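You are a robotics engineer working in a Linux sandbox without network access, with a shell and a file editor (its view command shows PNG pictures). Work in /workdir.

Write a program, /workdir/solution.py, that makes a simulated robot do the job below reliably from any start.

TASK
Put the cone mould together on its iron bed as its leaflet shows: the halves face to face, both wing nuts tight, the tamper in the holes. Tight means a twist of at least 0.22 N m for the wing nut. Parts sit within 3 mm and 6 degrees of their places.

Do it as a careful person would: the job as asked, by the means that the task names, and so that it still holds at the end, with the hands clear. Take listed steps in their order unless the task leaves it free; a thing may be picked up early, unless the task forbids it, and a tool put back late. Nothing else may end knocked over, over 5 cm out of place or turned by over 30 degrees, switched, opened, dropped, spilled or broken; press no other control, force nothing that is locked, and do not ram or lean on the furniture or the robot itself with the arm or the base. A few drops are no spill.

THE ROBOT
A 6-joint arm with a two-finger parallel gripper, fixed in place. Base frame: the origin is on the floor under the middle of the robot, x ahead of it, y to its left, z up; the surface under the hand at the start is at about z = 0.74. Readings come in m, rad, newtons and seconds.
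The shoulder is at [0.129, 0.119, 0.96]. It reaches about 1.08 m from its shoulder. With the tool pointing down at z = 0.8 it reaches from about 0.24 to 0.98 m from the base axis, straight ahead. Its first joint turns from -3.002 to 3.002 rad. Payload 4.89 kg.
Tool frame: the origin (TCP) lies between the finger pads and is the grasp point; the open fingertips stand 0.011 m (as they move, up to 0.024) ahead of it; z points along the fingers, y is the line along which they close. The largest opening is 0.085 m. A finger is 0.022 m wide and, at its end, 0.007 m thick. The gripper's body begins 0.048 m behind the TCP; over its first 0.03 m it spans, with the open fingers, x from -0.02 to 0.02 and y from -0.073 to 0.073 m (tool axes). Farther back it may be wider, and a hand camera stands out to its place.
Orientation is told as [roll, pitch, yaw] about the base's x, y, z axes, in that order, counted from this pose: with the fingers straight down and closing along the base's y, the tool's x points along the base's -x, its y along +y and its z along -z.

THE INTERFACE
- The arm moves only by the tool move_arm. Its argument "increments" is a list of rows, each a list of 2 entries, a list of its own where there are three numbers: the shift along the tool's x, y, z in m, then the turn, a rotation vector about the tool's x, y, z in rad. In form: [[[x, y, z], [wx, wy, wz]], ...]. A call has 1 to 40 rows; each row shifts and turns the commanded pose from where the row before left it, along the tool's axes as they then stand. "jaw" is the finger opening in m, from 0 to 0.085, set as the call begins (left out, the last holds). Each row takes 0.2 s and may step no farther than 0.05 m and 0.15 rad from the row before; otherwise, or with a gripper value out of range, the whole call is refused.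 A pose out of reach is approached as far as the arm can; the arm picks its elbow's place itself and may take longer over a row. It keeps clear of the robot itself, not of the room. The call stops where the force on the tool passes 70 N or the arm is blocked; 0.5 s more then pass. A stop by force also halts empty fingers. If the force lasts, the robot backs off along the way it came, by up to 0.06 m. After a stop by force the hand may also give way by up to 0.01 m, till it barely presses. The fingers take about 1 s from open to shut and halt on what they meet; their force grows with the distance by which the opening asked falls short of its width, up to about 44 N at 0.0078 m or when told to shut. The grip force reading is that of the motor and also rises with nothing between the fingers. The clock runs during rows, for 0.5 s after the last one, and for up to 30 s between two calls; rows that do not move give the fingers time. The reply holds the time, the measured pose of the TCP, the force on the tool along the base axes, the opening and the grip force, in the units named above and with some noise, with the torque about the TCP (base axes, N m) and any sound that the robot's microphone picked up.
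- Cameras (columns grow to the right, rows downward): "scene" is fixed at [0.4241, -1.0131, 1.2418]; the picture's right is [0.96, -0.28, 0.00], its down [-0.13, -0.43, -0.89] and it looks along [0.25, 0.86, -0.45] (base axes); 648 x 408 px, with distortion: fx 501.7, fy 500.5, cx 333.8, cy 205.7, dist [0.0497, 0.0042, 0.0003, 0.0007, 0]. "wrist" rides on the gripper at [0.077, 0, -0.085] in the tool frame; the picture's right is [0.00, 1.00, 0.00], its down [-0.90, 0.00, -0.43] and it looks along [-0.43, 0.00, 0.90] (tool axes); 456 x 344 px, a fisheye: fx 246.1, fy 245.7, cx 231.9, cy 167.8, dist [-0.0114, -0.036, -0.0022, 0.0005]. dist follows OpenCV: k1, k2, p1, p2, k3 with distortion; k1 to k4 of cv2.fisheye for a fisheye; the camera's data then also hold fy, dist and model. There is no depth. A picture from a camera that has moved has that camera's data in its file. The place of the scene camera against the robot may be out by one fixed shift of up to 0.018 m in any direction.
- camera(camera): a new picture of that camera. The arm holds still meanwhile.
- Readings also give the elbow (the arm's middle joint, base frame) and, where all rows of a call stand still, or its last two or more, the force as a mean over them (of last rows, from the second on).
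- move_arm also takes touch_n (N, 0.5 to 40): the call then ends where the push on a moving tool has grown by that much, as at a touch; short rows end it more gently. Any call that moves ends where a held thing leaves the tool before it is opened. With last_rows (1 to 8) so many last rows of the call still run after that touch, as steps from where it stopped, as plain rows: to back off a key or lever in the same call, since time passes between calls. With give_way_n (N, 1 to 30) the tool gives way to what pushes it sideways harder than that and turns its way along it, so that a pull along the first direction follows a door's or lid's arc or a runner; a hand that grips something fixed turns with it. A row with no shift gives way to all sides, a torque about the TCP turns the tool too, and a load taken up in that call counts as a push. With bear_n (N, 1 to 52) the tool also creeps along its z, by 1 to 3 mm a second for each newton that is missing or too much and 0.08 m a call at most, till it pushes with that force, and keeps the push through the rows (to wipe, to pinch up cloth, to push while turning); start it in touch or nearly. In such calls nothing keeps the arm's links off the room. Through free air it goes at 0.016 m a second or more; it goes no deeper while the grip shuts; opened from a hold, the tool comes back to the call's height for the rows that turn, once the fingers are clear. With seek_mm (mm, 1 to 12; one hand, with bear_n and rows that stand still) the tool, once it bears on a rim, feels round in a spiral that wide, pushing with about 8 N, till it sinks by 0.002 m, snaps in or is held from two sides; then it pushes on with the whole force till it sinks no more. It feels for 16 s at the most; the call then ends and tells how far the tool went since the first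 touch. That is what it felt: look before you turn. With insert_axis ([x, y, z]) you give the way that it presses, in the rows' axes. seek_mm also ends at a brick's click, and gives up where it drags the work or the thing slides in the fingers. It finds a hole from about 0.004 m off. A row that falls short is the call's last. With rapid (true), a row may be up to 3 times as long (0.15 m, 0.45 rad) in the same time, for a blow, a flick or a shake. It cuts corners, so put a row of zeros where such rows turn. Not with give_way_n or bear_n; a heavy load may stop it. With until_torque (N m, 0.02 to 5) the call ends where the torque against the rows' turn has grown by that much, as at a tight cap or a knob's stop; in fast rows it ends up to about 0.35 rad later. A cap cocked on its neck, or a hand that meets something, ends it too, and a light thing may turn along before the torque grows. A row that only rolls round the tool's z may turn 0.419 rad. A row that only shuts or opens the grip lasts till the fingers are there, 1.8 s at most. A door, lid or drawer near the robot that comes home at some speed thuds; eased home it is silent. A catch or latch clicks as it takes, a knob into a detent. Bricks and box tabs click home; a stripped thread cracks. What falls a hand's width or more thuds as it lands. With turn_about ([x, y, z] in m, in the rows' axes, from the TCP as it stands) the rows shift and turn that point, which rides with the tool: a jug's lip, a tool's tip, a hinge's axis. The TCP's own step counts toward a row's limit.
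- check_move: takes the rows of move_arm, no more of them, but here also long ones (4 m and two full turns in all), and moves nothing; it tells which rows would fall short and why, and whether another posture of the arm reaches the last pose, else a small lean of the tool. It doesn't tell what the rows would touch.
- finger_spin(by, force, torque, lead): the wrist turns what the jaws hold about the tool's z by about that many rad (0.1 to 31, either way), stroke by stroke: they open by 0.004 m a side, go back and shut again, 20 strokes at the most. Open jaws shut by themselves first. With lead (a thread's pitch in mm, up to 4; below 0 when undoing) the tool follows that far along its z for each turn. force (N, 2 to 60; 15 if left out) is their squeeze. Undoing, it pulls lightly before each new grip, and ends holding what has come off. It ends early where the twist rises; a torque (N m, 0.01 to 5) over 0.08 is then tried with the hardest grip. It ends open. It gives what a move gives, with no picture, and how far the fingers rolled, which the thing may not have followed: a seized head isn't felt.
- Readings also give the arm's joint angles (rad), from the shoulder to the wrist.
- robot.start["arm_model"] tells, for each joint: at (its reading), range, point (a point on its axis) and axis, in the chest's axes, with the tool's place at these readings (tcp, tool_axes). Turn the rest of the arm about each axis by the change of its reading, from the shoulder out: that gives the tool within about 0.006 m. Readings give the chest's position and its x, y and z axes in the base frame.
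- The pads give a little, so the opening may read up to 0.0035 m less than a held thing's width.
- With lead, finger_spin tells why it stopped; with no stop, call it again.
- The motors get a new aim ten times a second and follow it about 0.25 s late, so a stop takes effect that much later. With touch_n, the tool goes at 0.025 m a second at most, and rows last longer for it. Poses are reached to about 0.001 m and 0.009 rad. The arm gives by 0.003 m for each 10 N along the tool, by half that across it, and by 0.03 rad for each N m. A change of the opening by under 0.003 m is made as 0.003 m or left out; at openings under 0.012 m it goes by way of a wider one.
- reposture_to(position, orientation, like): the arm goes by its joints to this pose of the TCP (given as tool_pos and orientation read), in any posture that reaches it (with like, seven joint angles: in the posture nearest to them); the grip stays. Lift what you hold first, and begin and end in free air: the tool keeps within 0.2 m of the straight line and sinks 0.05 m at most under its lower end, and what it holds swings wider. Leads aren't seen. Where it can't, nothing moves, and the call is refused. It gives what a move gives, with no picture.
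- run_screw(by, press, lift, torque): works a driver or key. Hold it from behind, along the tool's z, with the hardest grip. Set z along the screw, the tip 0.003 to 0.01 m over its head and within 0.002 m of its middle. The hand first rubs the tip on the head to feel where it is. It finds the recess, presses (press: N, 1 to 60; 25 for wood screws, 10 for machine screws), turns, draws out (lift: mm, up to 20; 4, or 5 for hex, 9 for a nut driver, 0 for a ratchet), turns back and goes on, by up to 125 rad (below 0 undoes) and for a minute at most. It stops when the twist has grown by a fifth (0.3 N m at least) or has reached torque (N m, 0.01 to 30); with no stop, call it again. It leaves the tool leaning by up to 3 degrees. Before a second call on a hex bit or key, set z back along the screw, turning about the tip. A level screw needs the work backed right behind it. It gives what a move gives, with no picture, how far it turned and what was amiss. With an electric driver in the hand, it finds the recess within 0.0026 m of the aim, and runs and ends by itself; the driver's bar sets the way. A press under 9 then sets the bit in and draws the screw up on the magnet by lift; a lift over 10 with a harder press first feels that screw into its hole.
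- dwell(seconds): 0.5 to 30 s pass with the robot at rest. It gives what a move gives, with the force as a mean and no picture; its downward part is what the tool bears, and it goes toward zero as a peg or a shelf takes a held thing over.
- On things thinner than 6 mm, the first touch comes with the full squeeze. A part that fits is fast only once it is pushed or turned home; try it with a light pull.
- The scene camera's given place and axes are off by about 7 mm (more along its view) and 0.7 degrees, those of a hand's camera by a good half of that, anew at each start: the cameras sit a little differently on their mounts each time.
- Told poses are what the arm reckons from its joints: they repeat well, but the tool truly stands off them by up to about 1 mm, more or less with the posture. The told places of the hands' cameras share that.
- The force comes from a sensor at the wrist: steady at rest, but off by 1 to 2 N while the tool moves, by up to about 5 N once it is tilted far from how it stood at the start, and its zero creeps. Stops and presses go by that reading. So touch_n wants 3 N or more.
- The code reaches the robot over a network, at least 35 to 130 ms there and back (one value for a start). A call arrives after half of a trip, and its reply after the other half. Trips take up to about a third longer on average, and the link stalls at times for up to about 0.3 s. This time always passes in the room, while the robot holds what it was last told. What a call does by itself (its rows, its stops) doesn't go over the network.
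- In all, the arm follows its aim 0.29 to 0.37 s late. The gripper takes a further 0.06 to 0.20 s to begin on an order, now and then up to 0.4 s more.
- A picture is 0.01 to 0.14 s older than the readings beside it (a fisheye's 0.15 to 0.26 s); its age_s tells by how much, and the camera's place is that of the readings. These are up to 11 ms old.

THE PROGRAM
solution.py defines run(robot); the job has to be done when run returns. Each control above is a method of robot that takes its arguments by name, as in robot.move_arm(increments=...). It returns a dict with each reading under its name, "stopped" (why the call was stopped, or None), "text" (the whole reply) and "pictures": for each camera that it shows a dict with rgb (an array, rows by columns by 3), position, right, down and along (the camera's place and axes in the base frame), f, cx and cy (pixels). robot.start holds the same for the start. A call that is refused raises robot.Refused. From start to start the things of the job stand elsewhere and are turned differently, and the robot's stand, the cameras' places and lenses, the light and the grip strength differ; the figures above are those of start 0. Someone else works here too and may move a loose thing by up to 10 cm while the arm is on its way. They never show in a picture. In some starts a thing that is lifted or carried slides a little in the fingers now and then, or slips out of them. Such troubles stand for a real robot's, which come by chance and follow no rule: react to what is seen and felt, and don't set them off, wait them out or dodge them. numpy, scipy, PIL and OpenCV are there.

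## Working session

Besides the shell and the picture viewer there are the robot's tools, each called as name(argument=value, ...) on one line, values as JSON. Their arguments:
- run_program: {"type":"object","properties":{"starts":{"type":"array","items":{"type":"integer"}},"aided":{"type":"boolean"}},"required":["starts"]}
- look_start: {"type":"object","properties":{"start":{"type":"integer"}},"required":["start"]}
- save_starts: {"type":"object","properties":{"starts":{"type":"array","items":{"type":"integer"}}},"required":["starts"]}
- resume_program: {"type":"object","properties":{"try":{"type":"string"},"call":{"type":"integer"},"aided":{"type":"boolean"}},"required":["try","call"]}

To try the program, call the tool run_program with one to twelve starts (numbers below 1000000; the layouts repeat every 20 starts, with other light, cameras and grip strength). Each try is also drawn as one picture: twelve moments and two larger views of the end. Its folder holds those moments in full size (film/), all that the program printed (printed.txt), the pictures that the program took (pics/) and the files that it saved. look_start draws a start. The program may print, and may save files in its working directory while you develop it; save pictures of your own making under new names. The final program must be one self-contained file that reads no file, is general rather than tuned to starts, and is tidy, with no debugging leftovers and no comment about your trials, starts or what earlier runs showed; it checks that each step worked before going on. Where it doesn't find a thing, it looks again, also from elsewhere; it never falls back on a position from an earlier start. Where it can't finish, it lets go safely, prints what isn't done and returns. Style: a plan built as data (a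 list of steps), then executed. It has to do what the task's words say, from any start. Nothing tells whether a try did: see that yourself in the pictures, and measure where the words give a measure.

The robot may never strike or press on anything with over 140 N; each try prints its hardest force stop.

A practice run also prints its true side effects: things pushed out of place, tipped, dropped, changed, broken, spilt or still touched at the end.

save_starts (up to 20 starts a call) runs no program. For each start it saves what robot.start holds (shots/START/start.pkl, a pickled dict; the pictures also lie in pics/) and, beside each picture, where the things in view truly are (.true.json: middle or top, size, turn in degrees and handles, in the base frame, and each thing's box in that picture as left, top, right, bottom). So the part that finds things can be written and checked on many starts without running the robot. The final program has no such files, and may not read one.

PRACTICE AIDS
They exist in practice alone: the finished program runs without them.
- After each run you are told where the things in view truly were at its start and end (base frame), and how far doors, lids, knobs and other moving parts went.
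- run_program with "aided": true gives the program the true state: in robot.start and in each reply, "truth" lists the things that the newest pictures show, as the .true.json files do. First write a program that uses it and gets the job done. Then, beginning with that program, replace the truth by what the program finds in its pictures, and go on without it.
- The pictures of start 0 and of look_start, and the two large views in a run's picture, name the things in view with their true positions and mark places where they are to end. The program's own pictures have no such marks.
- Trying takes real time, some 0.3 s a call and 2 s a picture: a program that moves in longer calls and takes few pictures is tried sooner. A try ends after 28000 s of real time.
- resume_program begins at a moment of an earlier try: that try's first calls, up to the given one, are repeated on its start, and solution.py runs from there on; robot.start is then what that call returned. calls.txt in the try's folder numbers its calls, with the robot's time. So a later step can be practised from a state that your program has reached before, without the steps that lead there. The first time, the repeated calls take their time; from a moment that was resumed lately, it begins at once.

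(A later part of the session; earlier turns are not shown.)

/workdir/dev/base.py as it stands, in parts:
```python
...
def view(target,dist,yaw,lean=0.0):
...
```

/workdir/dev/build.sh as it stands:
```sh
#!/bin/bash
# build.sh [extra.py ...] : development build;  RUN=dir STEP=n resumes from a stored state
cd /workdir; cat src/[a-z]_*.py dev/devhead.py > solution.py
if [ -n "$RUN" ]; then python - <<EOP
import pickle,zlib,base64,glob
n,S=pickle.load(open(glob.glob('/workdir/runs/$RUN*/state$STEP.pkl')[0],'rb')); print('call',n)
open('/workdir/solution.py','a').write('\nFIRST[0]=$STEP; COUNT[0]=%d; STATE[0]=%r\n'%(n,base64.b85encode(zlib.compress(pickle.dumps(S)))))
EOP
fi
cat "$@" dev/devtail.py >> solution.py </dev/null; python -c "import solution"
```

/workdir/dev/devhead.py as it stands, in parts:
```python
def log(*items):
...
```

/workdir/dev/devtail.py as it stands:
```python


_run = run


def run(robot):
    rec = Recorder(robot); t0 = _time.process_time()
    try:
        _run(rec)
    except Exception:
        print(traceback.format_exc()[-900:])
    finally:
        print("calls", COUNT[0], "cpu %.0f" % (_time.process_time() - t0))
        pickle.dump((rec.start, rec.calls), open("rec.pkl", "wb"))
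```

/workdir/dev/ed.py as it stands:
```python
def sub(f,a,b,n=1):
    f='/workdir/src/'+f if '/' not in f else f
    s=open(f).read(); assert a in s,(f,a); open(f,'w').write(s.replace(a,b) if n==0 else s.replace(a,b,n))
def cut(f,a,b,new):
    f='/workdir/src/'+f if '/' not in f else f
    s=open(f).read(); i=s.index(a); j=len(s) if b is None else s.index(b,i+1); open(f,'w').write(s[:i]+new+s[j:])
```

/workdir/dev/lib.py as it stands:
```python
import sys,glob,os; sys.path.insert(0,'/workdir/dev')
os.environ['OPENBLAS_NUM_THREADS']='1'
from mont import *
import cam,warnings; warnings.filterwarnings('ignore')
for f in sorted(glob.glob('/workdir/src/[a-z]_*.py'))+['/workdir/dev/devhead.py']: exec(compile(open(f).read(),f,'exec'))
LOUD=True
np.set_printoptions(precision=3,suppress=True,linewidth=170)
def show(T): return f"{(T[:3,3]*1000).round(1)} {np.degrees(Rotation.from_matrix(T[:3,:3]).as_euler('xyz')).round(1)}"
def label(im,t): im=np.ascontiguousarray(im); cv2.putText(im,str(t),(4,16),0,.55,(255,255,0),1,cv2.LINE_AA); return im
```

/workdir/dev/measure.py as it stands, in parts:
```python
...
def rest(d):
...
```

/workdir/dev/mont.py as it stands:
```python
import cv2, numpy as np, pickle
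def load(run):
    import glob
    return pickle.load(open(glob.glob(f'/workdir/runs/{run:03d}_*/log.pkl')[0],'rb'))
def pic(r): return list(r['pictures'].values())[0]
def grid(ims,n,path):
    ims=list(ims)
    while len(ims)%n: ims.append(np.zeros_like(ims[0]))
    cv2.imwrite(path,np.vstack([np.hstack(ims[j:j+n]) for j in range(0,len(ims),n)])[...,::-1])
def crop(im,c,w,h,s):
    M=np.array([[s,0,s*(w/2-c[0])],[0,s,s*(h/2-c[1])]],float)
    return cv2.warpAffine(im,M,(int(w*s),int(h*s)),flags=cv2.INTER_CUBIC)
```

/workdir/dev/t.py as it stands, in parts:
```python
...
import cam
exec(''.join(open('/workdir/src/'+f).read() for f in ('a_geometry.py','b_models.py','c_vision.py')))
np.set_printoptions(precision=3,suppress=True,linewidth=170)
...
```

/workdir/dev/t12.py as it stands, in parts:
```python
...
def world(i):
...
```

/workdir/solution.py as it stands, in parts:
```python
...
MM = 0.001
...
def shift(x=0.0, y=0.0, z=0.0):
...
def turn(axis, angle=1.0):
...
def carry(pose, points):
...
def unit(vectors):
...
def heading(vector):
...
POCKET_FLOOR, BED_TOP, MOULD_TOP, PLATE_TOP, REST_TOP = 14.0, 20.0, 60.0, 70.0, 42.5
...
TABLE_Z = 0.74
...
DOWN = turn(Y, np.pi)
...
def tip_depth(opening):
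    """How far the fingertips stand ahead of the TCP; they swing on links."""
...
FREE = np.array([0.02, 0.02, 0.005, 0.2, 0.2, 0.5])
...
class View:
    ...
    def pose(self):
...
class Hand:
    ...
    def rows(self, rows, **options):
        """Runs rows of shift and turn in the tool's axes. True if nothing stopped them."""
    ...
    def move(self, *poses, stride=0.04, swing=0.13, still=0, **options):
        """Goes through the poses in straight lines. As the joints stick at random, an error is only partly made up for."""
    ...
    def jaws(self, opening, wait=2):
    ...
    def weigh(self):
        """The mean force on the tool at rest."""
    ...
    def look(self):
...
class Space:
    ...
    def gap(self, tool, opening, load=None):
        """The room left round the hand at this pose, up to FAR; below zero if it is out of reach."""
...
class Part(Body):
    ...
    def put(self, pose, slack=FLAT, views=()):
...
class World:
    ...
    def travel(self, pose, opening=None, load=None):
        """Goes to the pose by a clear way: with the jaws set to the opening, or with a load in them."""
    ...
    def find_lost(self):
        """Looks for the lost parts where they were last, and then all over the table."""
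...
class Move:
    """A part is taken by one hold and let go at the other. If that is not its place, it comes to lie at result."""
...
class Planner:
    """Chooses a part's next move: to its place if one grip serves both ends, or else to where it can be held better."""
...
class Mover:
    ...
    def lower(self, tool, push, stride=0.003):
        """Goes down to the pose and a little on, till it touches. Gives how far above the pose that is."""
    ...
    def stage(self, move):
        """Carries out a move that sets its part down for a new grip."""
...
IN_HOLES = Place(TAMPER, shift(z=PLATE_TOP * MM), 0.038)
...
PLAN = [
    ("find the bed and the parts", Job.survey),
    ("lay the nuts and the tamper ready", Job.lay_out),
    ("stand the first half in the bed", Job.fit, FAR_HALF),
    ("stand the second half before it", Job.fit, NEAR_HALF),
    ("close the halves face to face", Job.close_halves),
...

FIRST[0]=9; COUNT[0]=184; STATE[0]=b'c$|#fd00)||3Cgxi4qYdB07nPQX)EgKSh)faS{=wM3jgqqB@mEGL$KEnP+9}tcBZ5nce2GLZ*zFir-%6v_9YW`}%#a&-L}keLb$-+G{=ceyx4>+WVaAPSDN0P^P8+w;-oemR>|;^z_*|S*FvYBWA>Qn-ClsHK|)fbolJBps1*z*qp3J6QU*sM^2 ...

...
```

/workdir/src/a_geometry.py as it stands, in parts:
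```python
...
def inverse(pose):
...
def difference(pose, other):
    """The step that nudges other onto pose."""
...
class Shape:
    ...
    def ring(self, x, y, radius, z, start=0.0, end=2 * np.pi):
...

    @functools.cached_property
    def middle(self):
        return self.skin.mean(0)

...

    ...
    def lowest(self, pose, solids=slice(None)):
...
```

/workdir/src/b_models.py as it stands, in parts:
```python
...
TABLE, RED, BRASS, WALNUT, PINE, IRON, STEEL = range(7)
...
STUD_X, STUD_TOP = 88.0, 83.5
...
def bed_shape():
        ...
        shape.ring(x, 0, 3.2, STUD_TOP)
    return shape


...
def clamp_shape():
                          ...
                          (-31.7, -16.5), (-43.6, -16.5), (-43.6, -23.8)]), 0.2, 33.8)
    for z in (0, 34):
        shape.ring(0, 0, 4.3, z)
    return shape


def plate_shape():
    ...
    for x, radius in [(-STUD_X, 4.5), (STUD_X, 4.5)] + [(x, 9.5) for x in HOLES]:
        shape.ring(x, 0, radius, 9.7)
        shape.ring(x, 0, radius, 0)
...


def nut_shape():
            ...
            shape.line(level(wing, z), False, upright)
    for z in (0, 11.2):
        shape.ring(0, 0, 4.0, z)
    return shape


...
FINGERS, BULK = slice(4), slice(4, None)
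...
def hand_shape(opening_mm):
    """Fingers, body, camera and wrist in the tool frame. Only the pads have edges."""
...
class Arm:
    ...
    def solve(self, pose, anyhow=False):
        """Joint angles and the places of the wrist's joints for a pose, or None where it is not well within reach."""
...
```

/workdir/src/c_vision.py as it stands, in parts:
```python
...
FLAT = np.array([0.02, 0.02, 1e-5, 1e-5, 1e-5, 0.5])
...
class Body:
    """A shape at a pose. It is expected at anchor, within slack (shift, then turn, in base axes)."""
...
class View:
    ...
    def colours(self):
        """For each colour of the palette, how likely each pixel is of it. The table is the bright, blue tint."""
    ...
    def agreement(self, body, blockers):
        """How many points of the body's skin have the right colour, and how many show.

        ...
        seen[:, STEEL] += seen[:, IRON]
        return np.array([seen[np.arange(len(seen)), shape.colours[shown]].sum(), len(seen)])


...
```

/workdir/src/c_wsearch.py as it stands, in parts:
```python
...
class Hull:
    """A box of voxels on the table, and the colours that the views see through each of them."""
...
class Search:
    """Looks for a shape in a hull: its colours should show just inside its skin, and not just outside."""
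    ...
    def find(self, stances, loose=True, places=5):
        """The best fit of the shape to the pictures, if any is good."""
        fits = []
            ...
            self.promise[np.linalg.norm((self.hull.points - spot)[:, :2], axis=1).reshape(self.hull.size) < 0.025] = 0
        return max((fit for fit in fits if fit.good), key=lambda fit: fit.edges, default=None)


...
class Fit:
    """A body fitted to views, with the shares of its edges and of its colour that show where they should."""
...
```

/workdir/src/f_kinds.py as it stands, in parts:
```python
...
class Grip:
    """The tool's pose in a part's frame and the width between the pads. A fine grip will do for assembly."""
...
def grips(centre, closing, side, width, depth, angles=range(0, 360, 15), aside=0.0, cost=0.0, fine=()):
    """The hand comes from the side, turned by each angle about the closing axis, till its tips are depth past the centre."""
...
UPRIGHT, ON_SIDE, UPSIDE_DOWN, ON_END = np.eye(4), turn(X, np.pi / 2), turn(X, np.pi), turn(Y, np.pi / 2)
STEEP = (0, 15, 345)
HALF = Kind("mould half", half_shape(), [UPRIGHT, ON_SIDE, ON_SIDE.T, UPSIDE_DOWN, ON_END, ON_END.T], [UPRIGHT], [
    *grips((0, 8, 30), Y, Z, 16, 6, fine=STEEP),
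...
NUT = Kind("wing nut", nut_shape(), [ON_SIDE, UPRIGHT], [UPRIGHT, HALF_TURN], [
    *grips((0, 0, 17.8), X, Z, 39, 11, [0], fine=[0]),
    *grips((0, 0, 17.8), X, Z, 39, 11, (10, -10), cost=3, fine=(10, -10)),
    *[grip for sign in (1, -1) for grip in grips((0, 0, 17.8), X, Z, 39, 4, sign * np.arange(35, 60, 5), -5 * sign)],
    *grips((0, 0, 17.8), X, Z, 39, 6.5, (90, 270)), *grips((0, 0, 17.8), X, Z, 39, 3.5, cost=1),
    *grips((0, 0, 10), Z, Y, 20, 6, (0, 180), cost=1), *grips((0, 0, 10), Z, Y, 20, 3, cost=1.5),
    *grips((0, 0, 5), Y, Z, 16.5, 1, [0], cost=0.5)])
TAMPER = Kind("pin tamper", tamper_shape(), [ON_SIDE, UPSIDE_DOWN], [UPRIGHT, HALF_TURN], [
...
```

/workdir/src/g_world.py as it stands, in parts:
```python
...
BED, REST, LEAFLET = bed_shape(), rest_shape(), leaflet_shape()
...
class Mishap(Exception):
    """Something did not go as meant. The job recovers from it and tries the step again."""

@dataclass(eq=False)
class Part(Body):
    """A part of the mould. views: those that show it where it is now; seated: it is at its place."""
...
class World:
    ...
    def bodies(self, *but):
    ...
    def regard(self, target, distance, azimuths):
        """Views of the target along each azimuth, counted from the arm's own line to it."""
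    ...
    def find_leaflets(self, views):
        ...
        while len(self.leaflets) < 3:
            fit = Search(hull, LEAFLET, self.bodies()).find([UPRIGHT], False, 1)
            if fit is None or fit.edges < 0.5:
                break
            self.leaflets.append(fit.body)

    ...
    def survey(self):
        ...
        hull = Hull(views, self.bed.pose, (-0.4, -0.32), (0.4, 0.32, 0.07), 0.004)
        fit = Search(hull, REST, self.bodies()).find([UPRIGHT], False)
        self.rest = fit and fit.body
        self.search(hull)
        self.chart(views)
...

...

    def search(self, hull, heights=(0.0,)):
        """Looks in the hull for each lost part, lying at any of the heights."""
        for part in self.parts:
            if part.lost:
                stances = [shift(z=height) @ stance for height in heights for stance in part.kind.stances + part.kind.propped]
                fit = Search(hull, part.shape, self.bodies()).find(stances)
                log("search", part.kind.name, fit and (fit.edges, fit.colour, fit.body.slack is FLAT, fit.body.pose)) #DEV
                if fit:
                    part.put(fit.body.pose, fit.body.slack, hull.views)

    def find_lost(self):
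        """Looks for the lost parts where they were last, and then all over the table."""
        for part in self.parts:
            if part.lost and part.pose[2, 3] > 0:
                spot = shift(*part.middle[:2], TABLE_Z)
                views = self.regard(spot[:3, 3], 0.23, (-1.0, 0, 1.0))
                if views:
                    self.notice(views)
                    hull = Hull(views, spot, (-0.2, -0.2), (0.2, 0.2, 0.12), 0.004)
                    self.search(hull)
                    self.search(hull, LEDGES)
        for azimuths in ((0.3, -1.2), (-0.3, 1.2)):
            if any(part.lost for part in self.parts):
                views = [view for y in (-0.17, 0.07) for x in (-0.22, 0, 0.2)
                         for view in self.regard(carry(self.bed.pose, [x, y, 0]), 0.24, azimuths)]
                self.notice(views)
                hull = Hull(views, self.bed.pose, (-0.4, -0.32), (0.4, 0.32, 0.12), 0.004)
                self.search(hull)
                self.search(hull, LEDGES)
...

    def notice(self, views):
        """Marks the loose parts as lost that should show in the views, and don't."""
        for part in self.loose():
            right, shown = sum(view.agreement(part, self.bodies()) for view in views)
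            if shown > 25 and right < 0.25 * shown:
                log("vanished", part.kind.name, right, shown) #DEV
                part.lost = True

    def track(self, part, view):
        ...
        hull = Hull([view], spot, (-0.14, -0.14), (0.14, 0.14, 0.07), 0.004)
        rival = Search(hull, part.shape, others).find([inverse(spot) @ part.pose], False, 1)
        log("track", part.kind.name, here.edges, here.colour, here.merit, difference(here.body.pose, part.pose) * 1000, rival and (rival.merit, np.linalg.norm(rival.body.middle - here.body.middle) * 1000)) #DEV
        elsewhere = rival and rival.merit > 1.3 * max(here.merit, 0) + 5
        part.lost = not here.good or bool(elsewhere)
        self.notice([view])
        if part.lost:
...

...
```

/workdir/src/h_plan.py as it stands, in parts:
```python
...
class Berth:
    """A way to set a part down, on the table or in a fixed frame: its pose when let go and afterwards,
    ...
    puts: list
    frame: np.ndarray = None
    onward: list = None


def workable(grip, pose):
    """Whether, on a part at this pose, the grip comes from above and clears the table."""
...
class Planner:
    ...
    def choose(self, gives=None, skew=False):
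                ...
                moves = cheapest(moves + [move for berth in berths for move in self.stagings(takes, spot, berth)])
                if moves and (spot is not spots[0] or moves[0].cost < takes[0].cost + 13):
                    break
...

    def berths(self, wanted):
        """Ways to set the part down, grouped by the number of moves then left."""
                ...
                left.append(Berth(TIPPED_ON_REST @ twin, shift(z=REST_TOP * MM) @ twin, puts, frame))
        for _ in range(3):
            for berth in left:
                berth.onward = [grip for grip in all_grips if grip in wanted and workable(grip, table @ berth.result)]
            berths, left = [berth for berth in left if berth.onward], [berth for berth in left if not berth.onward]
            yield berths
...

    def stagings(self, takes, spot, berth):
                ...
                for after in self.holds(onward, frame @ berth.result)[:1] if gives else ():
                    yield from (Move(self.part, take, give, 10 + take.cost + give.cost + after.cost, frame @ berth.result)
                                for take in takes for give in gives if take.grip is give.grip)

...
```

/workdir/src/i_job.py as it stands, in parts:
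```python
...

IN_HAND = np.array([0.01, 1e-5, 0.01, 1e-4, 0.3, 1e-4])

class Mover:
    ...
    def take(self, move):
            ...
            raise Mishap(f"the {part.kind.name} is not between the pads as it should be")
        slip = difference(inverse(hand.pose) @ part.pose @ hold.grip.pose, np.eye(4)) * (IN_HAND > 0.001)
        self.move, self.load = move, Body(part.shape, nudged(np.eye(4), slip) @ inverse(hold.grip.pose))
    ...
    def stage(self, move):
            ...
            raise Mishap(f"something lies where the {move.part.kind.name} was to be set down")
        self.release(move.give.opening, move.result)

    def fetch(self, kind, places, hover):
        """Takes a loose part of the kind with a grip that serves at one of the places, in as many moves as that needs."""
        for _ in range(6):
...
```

View /workdir/runs/018_start0/film.png

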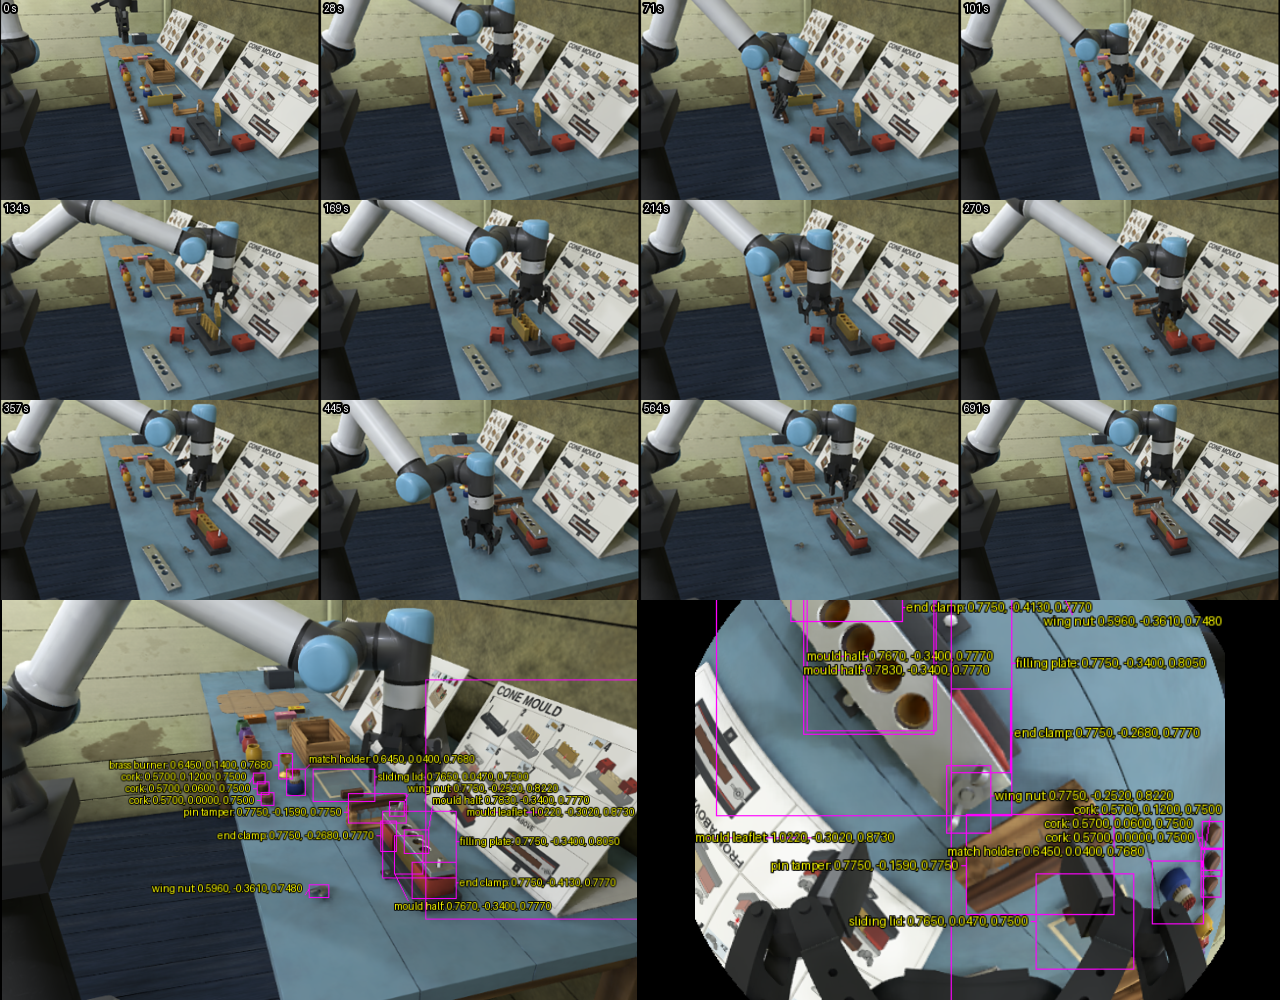

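```bash
cd /workdir/dev; cat > t19.py <<'E'
from lib import *
import pickle
# t19.py RUN call,call,... [zoom] : crops of the pictures at these calls round the TCP
start,calls=pickle.load(open(glob.glob('/workdir/runs/%s*/rec.pkl'%sys.argv[1])[0],'rb'))
base=int(open(glob.glob('/workdir/runs/%s*/log.txt'%sys.argv[1])[0]).readline().split()[0])
ims=[]; want=sys.argv[2]; z=float(sys.argv[3]) if len(sys.argv)>3 else 1
want=[n for part in want.split(',') for n in (range(int(part.split('-')[0]),int(part.split('-')[-1])+1))]
for n in want:
    name,args,r=calls[n-base-1]
    if name=='camera':
        im=cv2.imdecode(list(r['pictures'].values())[0]['rgb'],-1)
        ims.append(label(crop(im,(232,200 if z>1 else 172),400/z,340/z,z),n))
grid(ims,min(4,len(ims)) if len(ims)!=6 else 3,'/workdir/v/a.png')
E
python t19.py 018 186,191,194,200,206-212 2
```

```text
(no output)
```

View /workdir/v/a.png

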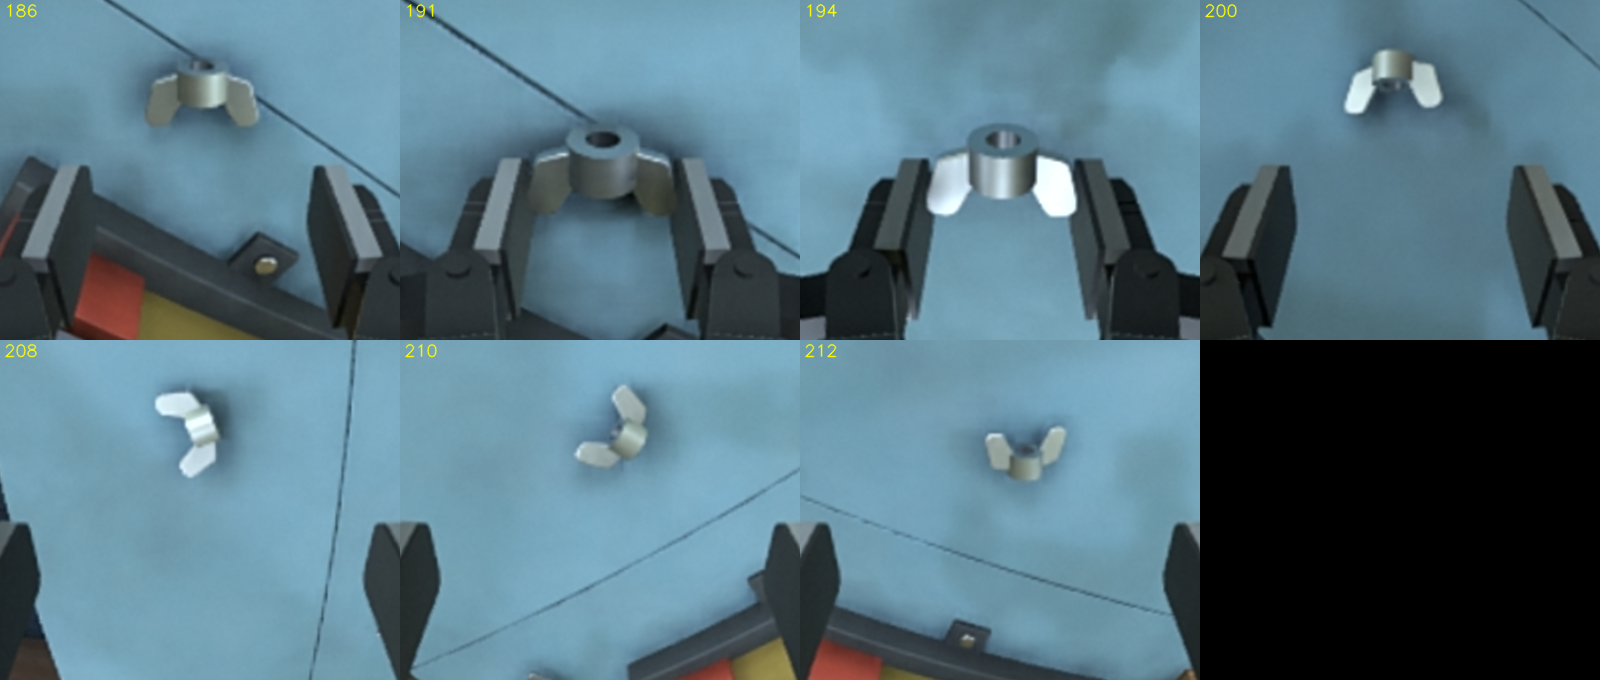

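```bash
cd /workdir/dev; cat t12.py; python - <<'E'
exec(open('t12.py').read().split('if __name__')[0])
for i in range(20):
    W=world(i)
    print(i,[ (show(inverse(W.bed.pose)@p.pose)) for p in W.parts if p.kind is NUT and not p.lost])
E
```

```text
from data import *
class R: pass
def world(i):
    S=found(i); r=R(); r.start=S['start']; h=Hand(r); h.mount=S['mount']; W=World(h)
    for n,b in zip(S['N'],S['B']):
        if n=='bed': W.bed=Body(BED,b.pose,FLAT)
        elif n=='rest': W.rest=Body(REST,b.pose,FLAT)
        elif n=='leaflet': W.leaflets.append(Body(LEAFLET,b.pose,FLAT))
        else: next(p for p in W.parts if p.lost and p.kind.name.endswith(n)).put(b.pose)
    fn='/workdir/dev/chart%d.pkl'%i
    if os.path.exists(fn): W.strays,W.floor,W.floor_room,L=pickle.load(open(fn,'rb')); W.leaflets=[Body(LEAFLET,T,FLAT) for T in L]
    else: W.find_leaflets(S['V']); W.chart(S['V']); pickle.dump((W.strays,W.floor,W.floor_room,[l.pose for l in W.leaflets]),open(fn,'wb'))
    return W,S
def plan_map(W,S,s=2.2):
    F=W.bed.pose
    if carry(inverse(F),W.hand.arm.points[0])[1]>0: F=F@HALF_TURN
    im=ortho(S['V'],F,-.4,.4,-.32,.32,s*MM).copy()
    px=lambda P:np.int32((carry(inverse(F),P)[...,:2]*[1,-1]+[.4,.32])/(s*MM))
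    for p,r in zip(px(level(W.floor,.74)),W.floor_room):
        if r>.02: cv2.circle(im,tuple(map(int,p)),0,(0,255,0))
    for p,P in sorted(zip(px(W.strays).tolist(),W.strays.tolist()),key=lambda a:a[1][2]): cv2.circle(im,tuple(p),1,(255,int(max(0,255-(P[2]-.74)*4000)),0),-1)
    for p in W.spots(W.parts[-1])[:3]: cv2.circle(im,tuple(map(int,px(np.r_[p,.74]))),6,(255,0,255),1)
    return im
if __name__=='__main__':
    ims=[]
    for i in map(int,sys.argv[1].split(',')):
        W,S=world(i); ims.append(label(plan_map(W,S),'%d L%d'%(i,len(W.leaflets))))
    grid(ims,4,'/workdir/v/%s.png'%(sys.argv[2] if len(sys.argv)>2 else 'a'))Traceback (most recent call last):
  File "<stdin>", line 4, in <module>
AttributeError: 'tuple' object has no attribute 'parts'
```

```bash
cd /workdir; cat > dev/x10.py <<'E'
def refind(job, part, tag):
    W = job.world; part.lost = True; W.find_lost(); log(tag, part.pose)

def nuts(job):
    W, hand, mover = job.world, job.hand, job.mover; bed = W.bed.pose
    W.parts[5].put(W.rest.pose @ shift(z=REST_TOP * MM))
    W.parts[6].put(bed @ shift(-0.088, 0, 0.0705)); W.parts[6].seated = True
    part = W.parts[7]; part.put(shift(.6061, -.3576, .7476) @ turn(Z, np.radians(-69.7)) @ turn(Y, np.radians(-17.9)) @ turn(X, np.radians(85.5)), FREE)
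    refind(job, part, "before")
    for rnd in range(3):
        axis = unit(part.pose[:3, 2] * [1, 1, 0]); spot = carry(part.pose, [0, 0, .013]); side = np.cross(Z, axis)
        spot = spot + side * 0.008 * part.pose[2, 0] * np.sign(side @ part.pose[:3, 0])
        tools = [shift(*spot[:2], TABLE_Z + .0099 + tip_depth(.024)) @ turn(Z, heading(axis) + a) @ DOWN for a in (0, np.pi)]
        tool = min(tools, key=hand.arm.strain)
        W.travel(shift(z=.03) @ tool, .024); hand.move(shift(z=.009) @ tool, stride=.005)
        mover.lower(tool, 4, .0015); hand.weigh(); hand.look()
        hand.move(shift(z=.004) @ hand.pose, stride=.001); hand.look(); hand.move(shift(z=.03) @ tool, stride=.005)
        refind(job, part, "patted")
        grip = [g for g in NUT.grips if abs(g.pose[1, 2]) > .99 and g.width > .03 and abs(g.pose[1,3]) > 0.0]
        takes = [t for t in Planner(W, part).takes() if abs(t.grip.pose[1, 2]) > .99 and (t.grip.width > .03) == (rnd != 1)]
        log("takes", len(takes))
        if not takes: continue
        t = takes[0]; mover.stage(Move(part, t, t, 0, part.pose))
        refind(job, part, "released")
PLAN.append(("nuts", nuts))
E
RUN=017 STEP=9 bash dev/build.sh dev/x10.py; sed -i 's/COUNT\[0\]=184/COUNT[0]=301/' solution.py
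```

```text
call 184
```

resume_program(try="018_start0", call=301)

```text
start 0: the program ran to its end; ended at 830 s after 68 calls; force stops 0; side effects: none; picture: runs/019_start0/film.png
truly, at the start (base frame, m): mould half middle [0.864, -0.247, 0.763], turned -113.0 degrees; end clamp middle [0.668, -0.332, 0.757], turned 66.0 degrees; mould half middle [0.68, -0.062, 0.763], turned 178.0 degrees; end clamp middle [0.865, -0.431, 0.757], turned -178.0 degrees; filling plate middle [0.571, -0.45, 0.745], turned -81.0 degrees; pin tamper middle [0.571, -0.141, 0.749], turned 88.0 degrees; wing nut middle [0.724, -0.508, 0.748], turned -52.0 degrees; wing nut middle [0.677, -0.409, 0.748], turned 125.0 degrees; cork middle [0.57, 0.0, 0.75], turned -90.0 degrees; match holder middle [0.645, 0.04, 0.768], turned -90.0 degrees; cork middle [0.57, 0.06, 0.75], turned -90.0 degrees; cork middle [0.57, 0.12, 0.75], turned -90.0 degrees; brass burner middle [0.645, 0.14, 0.768], turned -90.0 degrees; sliding lid middle [0.765, 0.047, 0.75], turned -90.0 degrees; cork middle [0.57, 0.18, 0.75], turned -90.0 degrees
truly, at the end (base frame, m): mould half middle [0.767, -0.34, 0.777], turned 90.0 degrees; end clamp middle [0.775, -0.413, 0.777], turned -90.0 degrees; mould half middle [0.783, -0.34, 0.777], turned -90.0 degrees; end clamp middle [0.775, -0.268, 0.777], turned 90.0 degrees; filling plate middle [0.775, -0.34, 0.805], turned 90.0 degrees; pin tamper middle [0.775, -0.159, 0.775], turned -179.0 degrees; wing nut middle [0.775, -0.252, 0.822], turned 26.0 degrees; wing nut middle [0.597, -0.359, 0.748], turned -68.0 degrees; cork middle [0.57, 0.0, 0.75], turned -90.0 degrees; match holder middle [0.645, 0.04, 0.768], turned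 -90.0 degrees; mould leaflet middle [1.022, -0.302, 0.873], turned -88.0 degrees; cork middle [0.57, 0.06, 0.75], turned -90.0 degrees
The mould is put together.
calls 369 cpu 28
```

```bash
cd /workdir; cut -c1-200 runs/019_start0/log.txt; cd dev; python - <<'E'
exec(open('t12.py').read().split('if __name__')[0])
for i in range(20):
    W,S=world(i)
    print(i,[ (show(inverse(W.bed.pose)@p.pose)) for p in W.parts if p.kind is NUT and not p.lost])
E
```

```text
301 == 9 nuts t 690.50
307 search wing nut [0.67 0.98 False (606.1 -357.5 747.8|85.7 -17.4 -69.7)]
307 before (606.1 -357.5 747.8|85.7 -17.4 -69.7)
310 lowered [-0.22 -0.24 -0.15 3.45 2.25 2.35] [-0.50 -0.30 1.40] stopped in row 9: the force on the tool changed by as much as was asked; the commanded pose now lies on the row's line, as far along a
321 search wing nut [0.48 0.93 False (608.1 -361.9 748.0|83.3 18.6 -70.5)]
321 patted (608.1 -361.9 748.0|83.3 18.6 -70.5)
321 takes 0
324 lowered [-0.32 -0.17 -0.05 -0.00 0.00 -1.98] [0.20 0.20 1.00] stopped in row 8: the force on the tool changed by as much as was asked; the commanded pose now lies on the row's line, as far along a
335 search wing nut [0.49 0.96 False (609.2 -361.7 748.6|92.4 17.3 -67.7)]
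335 patted (609.2 -361.7 748.6|92.4 17.3 -67.7)
335 takes 2
335 STAGE wing nut 0 (601.5 -371.6 768.5|177.6 -17.3 112.3) -> (601.5 -371.6 768.5|177.6 -17.3 112.3)
337 track wing nut 0.58 0.94 32.46 [-0.25 -0.16 0.00 -0.00 0.00 -18.10] [32.49 0.00]
341 shut 19.20 20.00 44.00 [0.31 0.28 0.02 -4.01 1.80 -0.80] [0.90 0.70 1.20]
342 sight 0.35 0.00 [1.01 -0.89 75.23] w 19.20
345 sight 0.38 0.00 [-2.67 3.48 -16.86] w 19.20
345 slid (-2.3 -0.0 3.5|-0.0 -1.0 0.0)
347 lowered [-0.24 0.24 -3.36 0.44 -3.27 2.55] [0.10 1.00 2.80] None
355 search wing nut [0.53 0.93 False (608.3 -360.4 748.3|82.8 18.7 -69.2)]
355 released (608.3 -360.4 748.3|82.8 18.7 -69.2)
358 lowered [-0.22 0.18 0.15 -4.46 0.26 3.12] [-0.50 0.50 1.10] stopped in row 9: the force on the tool changed by as much as was asked; the commanded pose now lies on the row's line, as far along as 
369 search wing nut [0.69 0.98 False (606.5 -355.1 747.7|86.3 -19.2 -68.4)]
369 patted (606.5 -355.1 747.7|86.3 -19.2 -68.4)
369 takes 0
0 ['[161.94 -41.47   7.9 ] [90.   -0.   36.64]', '[  75.53 -106.42    7.9 ] [  90.     -0.   -144.38]']
1 ['[133.6   19.77   7.9 ] [90.   -0.   92.58]', '[ -41.76 -103.08    7.9 ] [  90.     0.  -105.6]']
2 ['[146.49  -2.82   7.9 ] [  90.      0.   -115.68]', '[194.69  82.59   7.9 ] [  90.     -0.   -138.22]']
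3 ['[-204.12   10.94    7.9 ] [ 90.    -0.   -36.07]', '[-172.49    8.03    7.9 ] [90.    0.   85.17]']
4 ['[88.5  87.78  7.9 ] [ 90.    -0.   122.02]', '[-12.21 104.     7.9 ] [90.    0.    7.43]']
5 ['[134.6  -47.22   7.9 ] [90.   -0.    7.11]', '[116.26  89.42   7.9 ] [  90.     -0.   -170.02]']
6 ['[139.38 217.53   7.9 ] [ 90.    -0.   164.83]', '[-146.    102.65    7.9 ] [90.    0.   55.18]']
7 ['[-91.47  52.53   7.9 ] [ 90.    0.  165.9]', '[ 25.76 -92.76   7.9 ] [90.   -0.   -2.48]']
8 ['[270.71 203.5    7.9 ] [ 90.     0.   153.27]', '[ -0.09 103.55   7.9 ] [90.   -0.   74.95]']
9 ['[ 113.16 -268.5     7.9 ] [  90.     -0.   -179.74]', '[145.26  64.29   7.9 ] [ 90.     0.   -79.63]']
10 ['[-93.65  62.94   7.9 ] [  90.      0.   -158.17]', '[-120.78 -103.63    7.9 ] [  90.      0.   -154.59]']
11 ['[-134.7    31.13    7.9 ] [  90.    -0.  -117.5]', '[-102.88  -75.79    7.9 ] [ 90.    -0.   -32.18]']
12 ['[ -12.76 -119.83    7.9 ] [90.    0.    2.06]', '[-108.47 -229.77    9.19] [ 89.3    0.25 -16.55]']
13 ['[-185.24  115.15    7.9 ] [ 90.     0.   174.59]', '[ 138.45 -131.04    7.9 ] [  90.     -0.   -126.55]']
14 ['[ 67.57 -60.43   7.9 ] [ 90.    -0.   102.66]', '[20.52 41.68  7.9 ] [ 90.     0.   165.75]']
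15 ['[-60.23  98.29   7.9 ] [ 90.    -0.   142.17]', '[-236.69  124.52    7.9 ] [90.    0.   -6.51]']
16 ['[63.64 97.66  7.9 ] [90.    0.   61.48]', '[137.24  -4.59   7.9 ] [ 90.     0.   -45.38]']
17 ['[-181.08  -23.27    7.9 ] [  90.      0.   -160.27]', '[-51.27  78.34   7.9 ] [ 90.     0.   -21.84]']
18 ['[265.   168.81   7.9 ] [90.    0.   37.69]', '[83.33 89.2   7.9 ] [ 90.     0.   -77.83]']
19 ['[  0.54 -88.41   7.9 ] [  90.     -0.   -151.69]', '[146.17  85.82   7.9 ] [ 90.    0.  141.9]']
```

```bash
cd /workdir/dev; cp -r ../src ../dev/src_c4; python - <<'E'
from ed import *
# shapes: bores
sub('a_geometry.py','''    @functools.cached_property
    def middle(self):''','''    def bore(self, x, radius, z0, z1):
        """A hole along z. It shows, but the solids stay whole."""
        self.ring(x, 0, radius, z0)
        self.ring(x, 0, radius, z1)
        metal = np.hypot(self.skin[:, 0] - x * MM, self.skin[:, 1]) > (radius + 1) * MM
        self.skin, self.normals, self.colours = self.skin[metal], self.normals[metal], self.colours[metal]

    @functools.cached_property
    def middle(self):''')
sub('b_models.py','''    for z in (0, 34):
        shape.ring(0, 0, 4.3, z)
''','''    shape.bore(0, 4.3, 0, 34)
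''')
cut('b_models.py','        shape.ring(x, 0, radius, 9.7)','    return shape','        shape.bore(x, radius, 0, 9.7)\n')
sub('b_models.py','''    for z in (0, 11.2):
        shape.ring(0, 0, 4.0, z)
''','''    shape.bore(0, 4.0, 0, 11.2)
''')
# agreement also counts the table
sub('c_vision.py','"""How many points of the body\'s skin have the right colour, and how many show.','"""How many points of the body\'s skin have the right colour, how many the table\'s, and how many show.')
sub('c_vision.py','shape.colours[shown]].sum(), len(seen)])','shape.colours[shown]].sum(), seen[:, TABLE].sum(), len(seen)])')
sub('c_wsearch.py','right, shown = sum(','right, _, shown = sum(')
sub('c_wsearch.py','"""The best fit of the shape to the pictures, if any is good."""','"""The good fits of the shape to the pictures, the best first."""')
sub('c_wsearch.py','return max((fit for fit in fits if fit.good), key=lambda fit: fit.edges, default=None)','return sorted((fit for fit in fits if fit.good), key=lambda fit: -fit.edges)')
sub('g_world.py','''            fit = Search(hull, LEAFLET, self.bodies()).find([UPRIGHT], False, 1)
            if fit is None or fit.edges < 0.5:
                break
            self.leaflets.append(fit.body)''','''            fits = Search(hull, LEAFLET, self.bodies()).find([UPRIGHT], False, 1)
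            if not fits or fits[0].edges < 0.5:
                break
            self.leaflets.append(fits[0].body)''')
sub('g_world.py','''        fit = Search(hull, REST, self.bodies()).find([UPRIGHT], False)
        self.rest = fit and fit.body
''','''        self.rest = next((fit.body for fit in Search(hull, REST, self.bodies()).find([UPRIGHT], False)), None)
''')
cut('g_world.py','    def search(self, hull','    def find_lost','''    def search(self, hull, heights=(0.0,)):
        """Looks in the hull for each lost part, lying at any of the heights. What is in doubt gets a closer look."""
        for part in self.parts:
            if part.lost:
                stances = [shift(z=height) @ stance for height in heights for stance in part.kind.stances + part.kind.propped]
                for fit in Search(hull, part.shape, self.bodies()).find(stances):
                    log("search", part.kind.name, fit.edges, fit.colour, fit.body.slack is FLAT, fit.body.pose) #DEV
                    part.put(fit.body.pose, fit.body.slack, hull.views)
                    if fit.edges > 0.52 or self.examine(part):
                        break

    def examine(self, part):
        """Finds anew, from close by, how the part lies at about its pose. If it is not there, it is lost."""
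        spot, reach = shift(*part.middle[:2], TABLE_Z), part.shape.radius + 0.03
        views = self.regard(part.middle, 0.12 + reach, (-1.1, 0, 1.1))
        part.lost = True
        if views:
            self.notice(views)
            hull = Hull(views, spot, (-reach, -reach), (reach, reach, 0.12), 0.003)
            hull.top[:] = 1
            stances = [inverse(spot) @ part.pose, *part.kind.stances, *part.kind.propped]
            for fit in Search(hull, part.shape, self.bodies()).find(stances, places=2)[:1]:
                log("examine", part.kind.name, fit.edges, fit.colour, fit.body.slack is FLAT, fit.body.pose, difference(fit.body.pose, part.pose) * 1000) #DEV
                if fit.edges > 0.38:
                    part.put(fit.body.pose, fit.body.slack, views)
        return not part.lost

''')
sub('g_world.py','''            right, shown = sum(view.agreement(part, self.bodies()) for view in views)
            if shown > 25 and right < 0.25 * shown:
                log("vanished", part.kind.name, right, shown) #DEV''','''            right, table, shown = sum(view.agreement(part, self.bodies()) for view in views)
            if shown > 25 and table > 0.35 * shown:
                log("vanished", part.kind.name, right, table, shown) #DEV''')
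sub('g_world.py','"""Marks the loose parts as lost that should show in the views, and don\'t."""','"""Marks the loose parts as lost where the views show the table in their place."""')
sub('g_world.py','rival = Search(hull, part.shape, others).find([inverse(spot) @ part.pose], False, 1)','rivals = Search(hull, part.shape, others).find([inverse(spot) @ part.pose], False, 1)')
sub('g_world.py','rival and (rival.merit, np.linalg.norm(rival.body.middle - here.body.middle) * 1000))','[(rival.merit, np.linalg.norm(rival.body.middle - here.body.middle) * 1000) for rival in rivals])')
sub('g_world.py','''        elsewhere = rival and rival.merit > 1.3 * max(here.merit, 0) + 5
        part.lost = not here.good or bool(elsewhere)
''','''        part.lost = not here.good or any(rival.merit > 1.3 * max(here.merit, 0) + 5 for rival in rivals)
''')
# nut: rolled stances, grips, tipped berths
sub('f_kinds.py','''@dataclass(eq=False)
class Kind:''','''def rolled_grips(roll, side):
    """On the wing tips of a nut that has rolled onto one wing: the pads stay level, with a corner on the table."""
    return [Grip(turn(Z, roll) @ grip.pose, grip.width, grip.cost, False)
            for angle, depth, aside in ((90, 8, 0), (75, 6.9, 5.8), (60, 5.8, 5))
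            for grip in grips((0, 0, 17.8), X, Z, 38, depth, [side * angle], -side * aside, cost=4 + abs(angle - 75) / 15)]


@dataclass(eq=False)
class Kind:''')
sub('f_kinds.py','STEEP = (0, 15, 345)\n','STEEP, ROLLS = (0, 15, 345), (0.33, -0.33)\n')
sub('f_kinds.py','''    *grips((0, 0, 17.8), X, Z, 39, 6.5, (90, 270)), *grips((0, 0, 17.8), X, Z, 39, 3.5, cost=1),
''','''    *[grip for sign in (1, -1) for grip in grips((0, 0, 17.8), X, Z, 39, 5.5, [sign * 75], -5 * sign)],
    *[grip for sign in (1, -1) for roll in ROLLS for grip in rolled_grips(roll, sign)],
    *grips((0, 0, 17.8), X, Z, 39, 6.5, (90, 270)), *grips((0, 0, 17.8), X, Z, 39, 3.5, cost=1),
''')
sub('f_kinds.py','''    *grips((0, 0, 5), Y, Z, 16.5, 1, [0], cost=0.5)])''','''    *grips((0, 0, 5), Y, Z, 16.5, 1, [0], cost=0.5)],
    propped=[ON_SIDE @ turn(Z, roll) for roll in ROLLS])''')
sub('h_plan.py','''    frame: np.ndarray = None
    onward: list = None
''','''    frame: np.ndarray = None
    cost: float = 0.0
    onward: list = None
''')
sub('h_plan.py','''        for _ in range(3):
            for berth in left:
                berth.onward = [grip for grip in all_grips if grip in wanted and workable(grip, table @ berth.result)]
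''','''        if self.kind is NUT:
            for lean, twin in itertools.product((0.38, 0.63), self.kind.twins):
                release = shift(y=-8 * MM) @ turn(X, lean) @ shift(y=8 * MM) @ twin
                puts = [grip for grip in all_grips if workable(grip, table @ release) and not workable(grip, table)]
                left.append(Berth(release, twin, puts, cost=6 * lean))
        for _ in range(3):
            for berth in left:
                berth.cost += 10
                berth.onward = [grip for grip in all_grips if grip in wanted and workable(grip, table @ berth.result)]
''')
sub('h_plan.py','10 + take.cost + give.cost','berth.cost + take.cost + give.cost')
sub('h_plan.py','moves[0].cost < takes[0].cost + 13','moves[0].cost < takes[0].cost + berths[0].cost + 3')
# mover
sub('i_job.py','IN_HAND = np.array([0.01, 1e-5, 0.01, 1e-4, 0.3, 1e-4])','IN_HAND = np.array([0.0004, 1e-5, 0.01, 1e-4, 0.3, 1e-4])')
sub('i_job.py','(IN_HAND > 0.001)','[1, 0, 1, 0, 1, 0]')
sub('i_job.py','''        self.release(move.give.opening, move.result)
''','''        self.release(move.give.opening, move.result)
        if not self.world.examine(move.part):
            raise Mishap(f"the {move.part.kind.name} does not lie where it was set down")
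''')
E
cat > ../src/j_nuts.py <<'E'


# ------------------------------------------------------------------ turning the nuts

PITCH = 1.25 * MM
ON_STUD = np.array([0.001, 0.001, 0.01, 0.001, 0.001, 0.5])


class Spanner:
    """Turns a wing nut on its stud with the fingers astride its hub, like a fork, so that the nut is free to sink.

    Rolls are counted from the middle of the last joint's range."""

    ASTRIDE, CLEAR, LOST_MOTION, SWEEP = 0.02, 0.048, 0.6, 2.8

    def __init__(self, world, nut):
        self.world, self.hand, self.nut = world, world.hand, nut
        space, wings = world.space(nut), np.r_[nut.pose[:2, 3], TABLE_Z + 0.086]
        across = unit(np.cross(wings - self.hand.arm.points[0], Z))

        def room(frame):
            return min(space.gap(frame @ turn(Z, roll) @ shift(z=back), self.CLEAR)
                       for roll in np.linspace(-self.SWEEP, self.SWEEP, 15) for back in (0, -0.03))

        for lean in (0, 0.04, -0.04, 0.08, -0.08, 0.12, 0.16):
            frame = shift(*wings) @ turn(across, lean) @ DOWN @ shift(z=0.009 - tip_depth(self.ASTRIDE))
            self.frame = frame @ turn(Z, -self.hand.arm.solve(frame, True)[0][5])
            if room(self.frame) > 2 * MM:
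                log("spanner", lean) #DEV
                return
        raise Mishap("the hand has no room to turn the wing nut")

    def roll_of(self, pose):
        return heading((inverse(self.frame) @ pose)[:3, 0])

    def entry(self, way):
        """The roll farthest back at which the pads lie along the wings."""
        return way * ((way * self.roll_of(self.nut.pose) + self.SWEEP) % np.pi - self.SWEEP)

    def roll(self, by, stride, **options):
        """Sets the jaws, if the options say so, and then rolls."""
        count = int(abs(by) / stride) + 1
        return self.hand.rows([np.zeros(6)] + [[0, 0, 0, 0, 0, by / count]] * count + [np.zeros(6)] * 2, **options)

    def twist(self):
        self.hand.weigh()
        return -np.dot(self.hand.reply["wrist_torque"], self.frame[:3, 2])

    def enter(self):
        """Comes down round the nut, and feels for its hub."""
        hand, tool = self.hand, self.frame @ turn(Z, self.entry(1))
        self.world.travel(tool @ shift(z=-0.03), self.CLEAR)
        if not hand.move(tool, stride=0.005, touch_n=7):
            raise Mishap("the fingers met something beside the wing nut")
        hand.jaws(0.014)
        log("hub", hand.opening * 1000, hand.force) #DEV
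        if not 0.015 < hand.opening < 0.019:
            hand.jaws(self.CLEAR)
            raise Mishap("the wing nut is not on its stud as it should be")

    def leave(self):
        self.hand.jaws(self.CLEAR, 1)
        self.hand.move(self.hand.pose @ shift(z=-0.03), stride=0.01, still=1)

    def turn(self, by, stride, torque):
        """Turns the nut down by that angle, stroke by stroke. False where the twist grows by the torque before that."""
        way, free = np.sign(by), True
        while free and way * by > 0.05:
            entry = self.entry(way)
            back = entry - self.roll_of(self.hand.pose)
            if abs(back) > 0.1:
                self.roll(back, 0.4, jaw=self.CLEAR)
            end = way * min(self.SWEEP, way * (entry + by) + self.LOST_MOTION)
            free = self.roll(end - entry, stride, jaw=self.ASTRIDE, until_torque=torque)
            turned = way * max(0.0, way * (self.roll_of(self.hand.pose) - entry) - self.LOST_MOTION)
            self.nut.put(self.nut.pose @ turn(Z, -turned) @ shift(z=-turned * PITCH / (2 * np.pi)))
            log("stroke", free, turned, self.hand.reply["wrist_torque"], self.hand.force, self.hand.opening * 1000) #DEV
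            by -= turned if free and turned else by
        return free
E
cat > x11.py <<'E'
def gauge(job, part, tag):
    W = job.world; views = W.regard(part.middle, 0.15, (-1.3, 0, 1.3)); B = inverse(W.bed.pose)
    fit = Fit(Body(part.shape, part.pose, ON_STUD), views, W.bodies(part), 3 * MM)
    plate = W.parts[4]; pf = Fit(Body(plate.shape, plate.pose, np.array([.001,.001,.01,1e-3,1e-3,.01])), views, W.bodies(plate), 0)
    log("gauge", tag, fit.edges, fit.colour, B @ fit.body.pose, "plate", B @ pf.body.pose); part.put(fit.body.pose)
    return (B @ fit.body.pose)[2, 3]

def nuts(job):
    W, hand, mover = job.world, job.hand, job.mover; bed = W.bed.pose
    W.parts[5].put(W.rest.pose @ shift(z=REST_TOP * MM))
    A = W.parts[6]; A.put(bed @ shift(-0.088, 0, 0.0705) @ turn(Z, np.radians(115.7))); A.seated = True
    part = W.parts[7]
    if part.pose[0, 3] > .62: part.put(shift(.6061, -.3576, .7476) @ turn(Z, np.radians(-69.7)) @ turn(Y, np.radians(-17.9)) @ turn(X, np.radians(85.5)), FREE); W.examine(part)
    seat = bed @ shift(STUD_X * MM, 0, 0.077)
    move = mover.fetch(NUT, [seat @ turn(Z, a) for a in np.arange(6) * np.pi / 6], 0.01)
    mover.insert(mover.bring(move.give.pose, 0.01), 0.01)
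    mover.release(0.05, move.give.pose); part.seated = True
    z = gauge(job, part, "set")
    S = Spanner(W, part); S.enter(); S.turn((z - .072) / PITCH * 2 * np.pi, .4, .15); S.leave()
    z = gauge(job, part, "run")
    for nut in (part, A):
        S = Spanner(W, nut); S.enter(); hand.jaws(.02); log("zero", S.twist()); S.turn(20, .1, .12); log("snug", S.twist(), S.roll_of(hand.pose))
        for k in range(14):
            S.roll(.04, .05); t = S.twist(); log("more", t, S.roll_of(hand.pose), hand.opening * 1000, hand.force)
            if abs(t) > .6: break
        S.leave()
        gauge(job, nut, "tight")
    gauge(job, part, "end")
    job.fit(IN_HOLES)
PLAN.append(("nuts", nuts))
E
cd ..; RUN=017 STEP=9 bash dev/build.sh dev/x11.py; sed -i 's/COUNT\[0\]=184/COUNT[0]=301/' solution.py; cd dev; python - <<'E'
from lib import *
T=shift(z=TABLE_Z)
for nm,s in [('level',NUT.stances[0])]+[('rolled',p) for p in NUT.propped]:
    print(nm,show(s))
    for g in NUT.grips[::2]:
        if g.width==.038 and (s@g.pose)[2,2]<-.5:
            tool=T@s@g.pose; print('  ',show(tool),workable(g,T@s),round((hand_shape(38).lowest(tool,FINGERS)-TABLE_Z)*1000,2))
E
```

```text
call 184
level [0.  0.  7.9] [90.  0.  0.]
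   [ -4.8 -17.8 762. ] [161.1   0.   90. ] False -8.0
   [ -5.5 -16.3 764. ] [160.5 -14.2  95. ] False -8.01
   [ -5.6 -22.  764.3] [158.4 -28.2 100.6] False -8.02
   [  4.8 -17.8 762. ] [-161.1    0.    90. ] False -8.0
   [  5.5 -16.3 764. ] [-160.5  -14.2   85. ] False -8.01
   [  5.6 -22.  764.3] [-158.4  -28.2   79.4] False -8.02
rolled [0.  0.  7.8] [ 90.  -18.9   0. ]
   [ -9.2 -17.8 759.6] [142.2   0.   90. ] False -14.46
   [-10.4 -16.3 761.3] [141.2 -11.8  99.3] False -14.25
   [-10.6 -22.  761.5] [138.1 -23.3 109.5] False -14.26
   [ -0.  -17.8 762.8] [180.   0.  90.] True -0.17
   [ -0.  -16.3 764.8] [180. -15.  90.] True -0.18
   [ -0.  -22.  765.2] [180. -30.  90.] True -0.19
rolled [0.  0.  7.8] [90.  18.9  0. ]
   [  0.  -17.8 762.8] [180.   0.  90.] True -0.17
   [  0.  -16.3 764.8] [180. -15.  90.] True -0.18
   [  0.  -22.  765.2] [180. -30.  90.] True -0.19
   [  9.2 -17.8 759.6] [-142.2    0.    90. ] False -14.46
   [ 10.4 -16.3 761.3] [-141.2  -11.8   80.7] False -14.25
   [ 10.6 -22.  761.5] [-138.1  -23.3   70.5] False -14.26
```

```bash
cd /workdir/dev; python - <<'E'
from ed import *
sub('f_kinds.py','((90, 8, 0), (75, 6.9, 5.8), (60, 5.8, 5))','((90, 7.8, 0), (75, 6.7, 5.8), (60, 5.6, 5))')
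E
cd ..; RUN=017 STEP=9 bash dev/build.sh dev/x11.py; sed -i 's/COUNT\[0\]=184/COUNT[0]=301/' solution.py
```

```text
call 184
```

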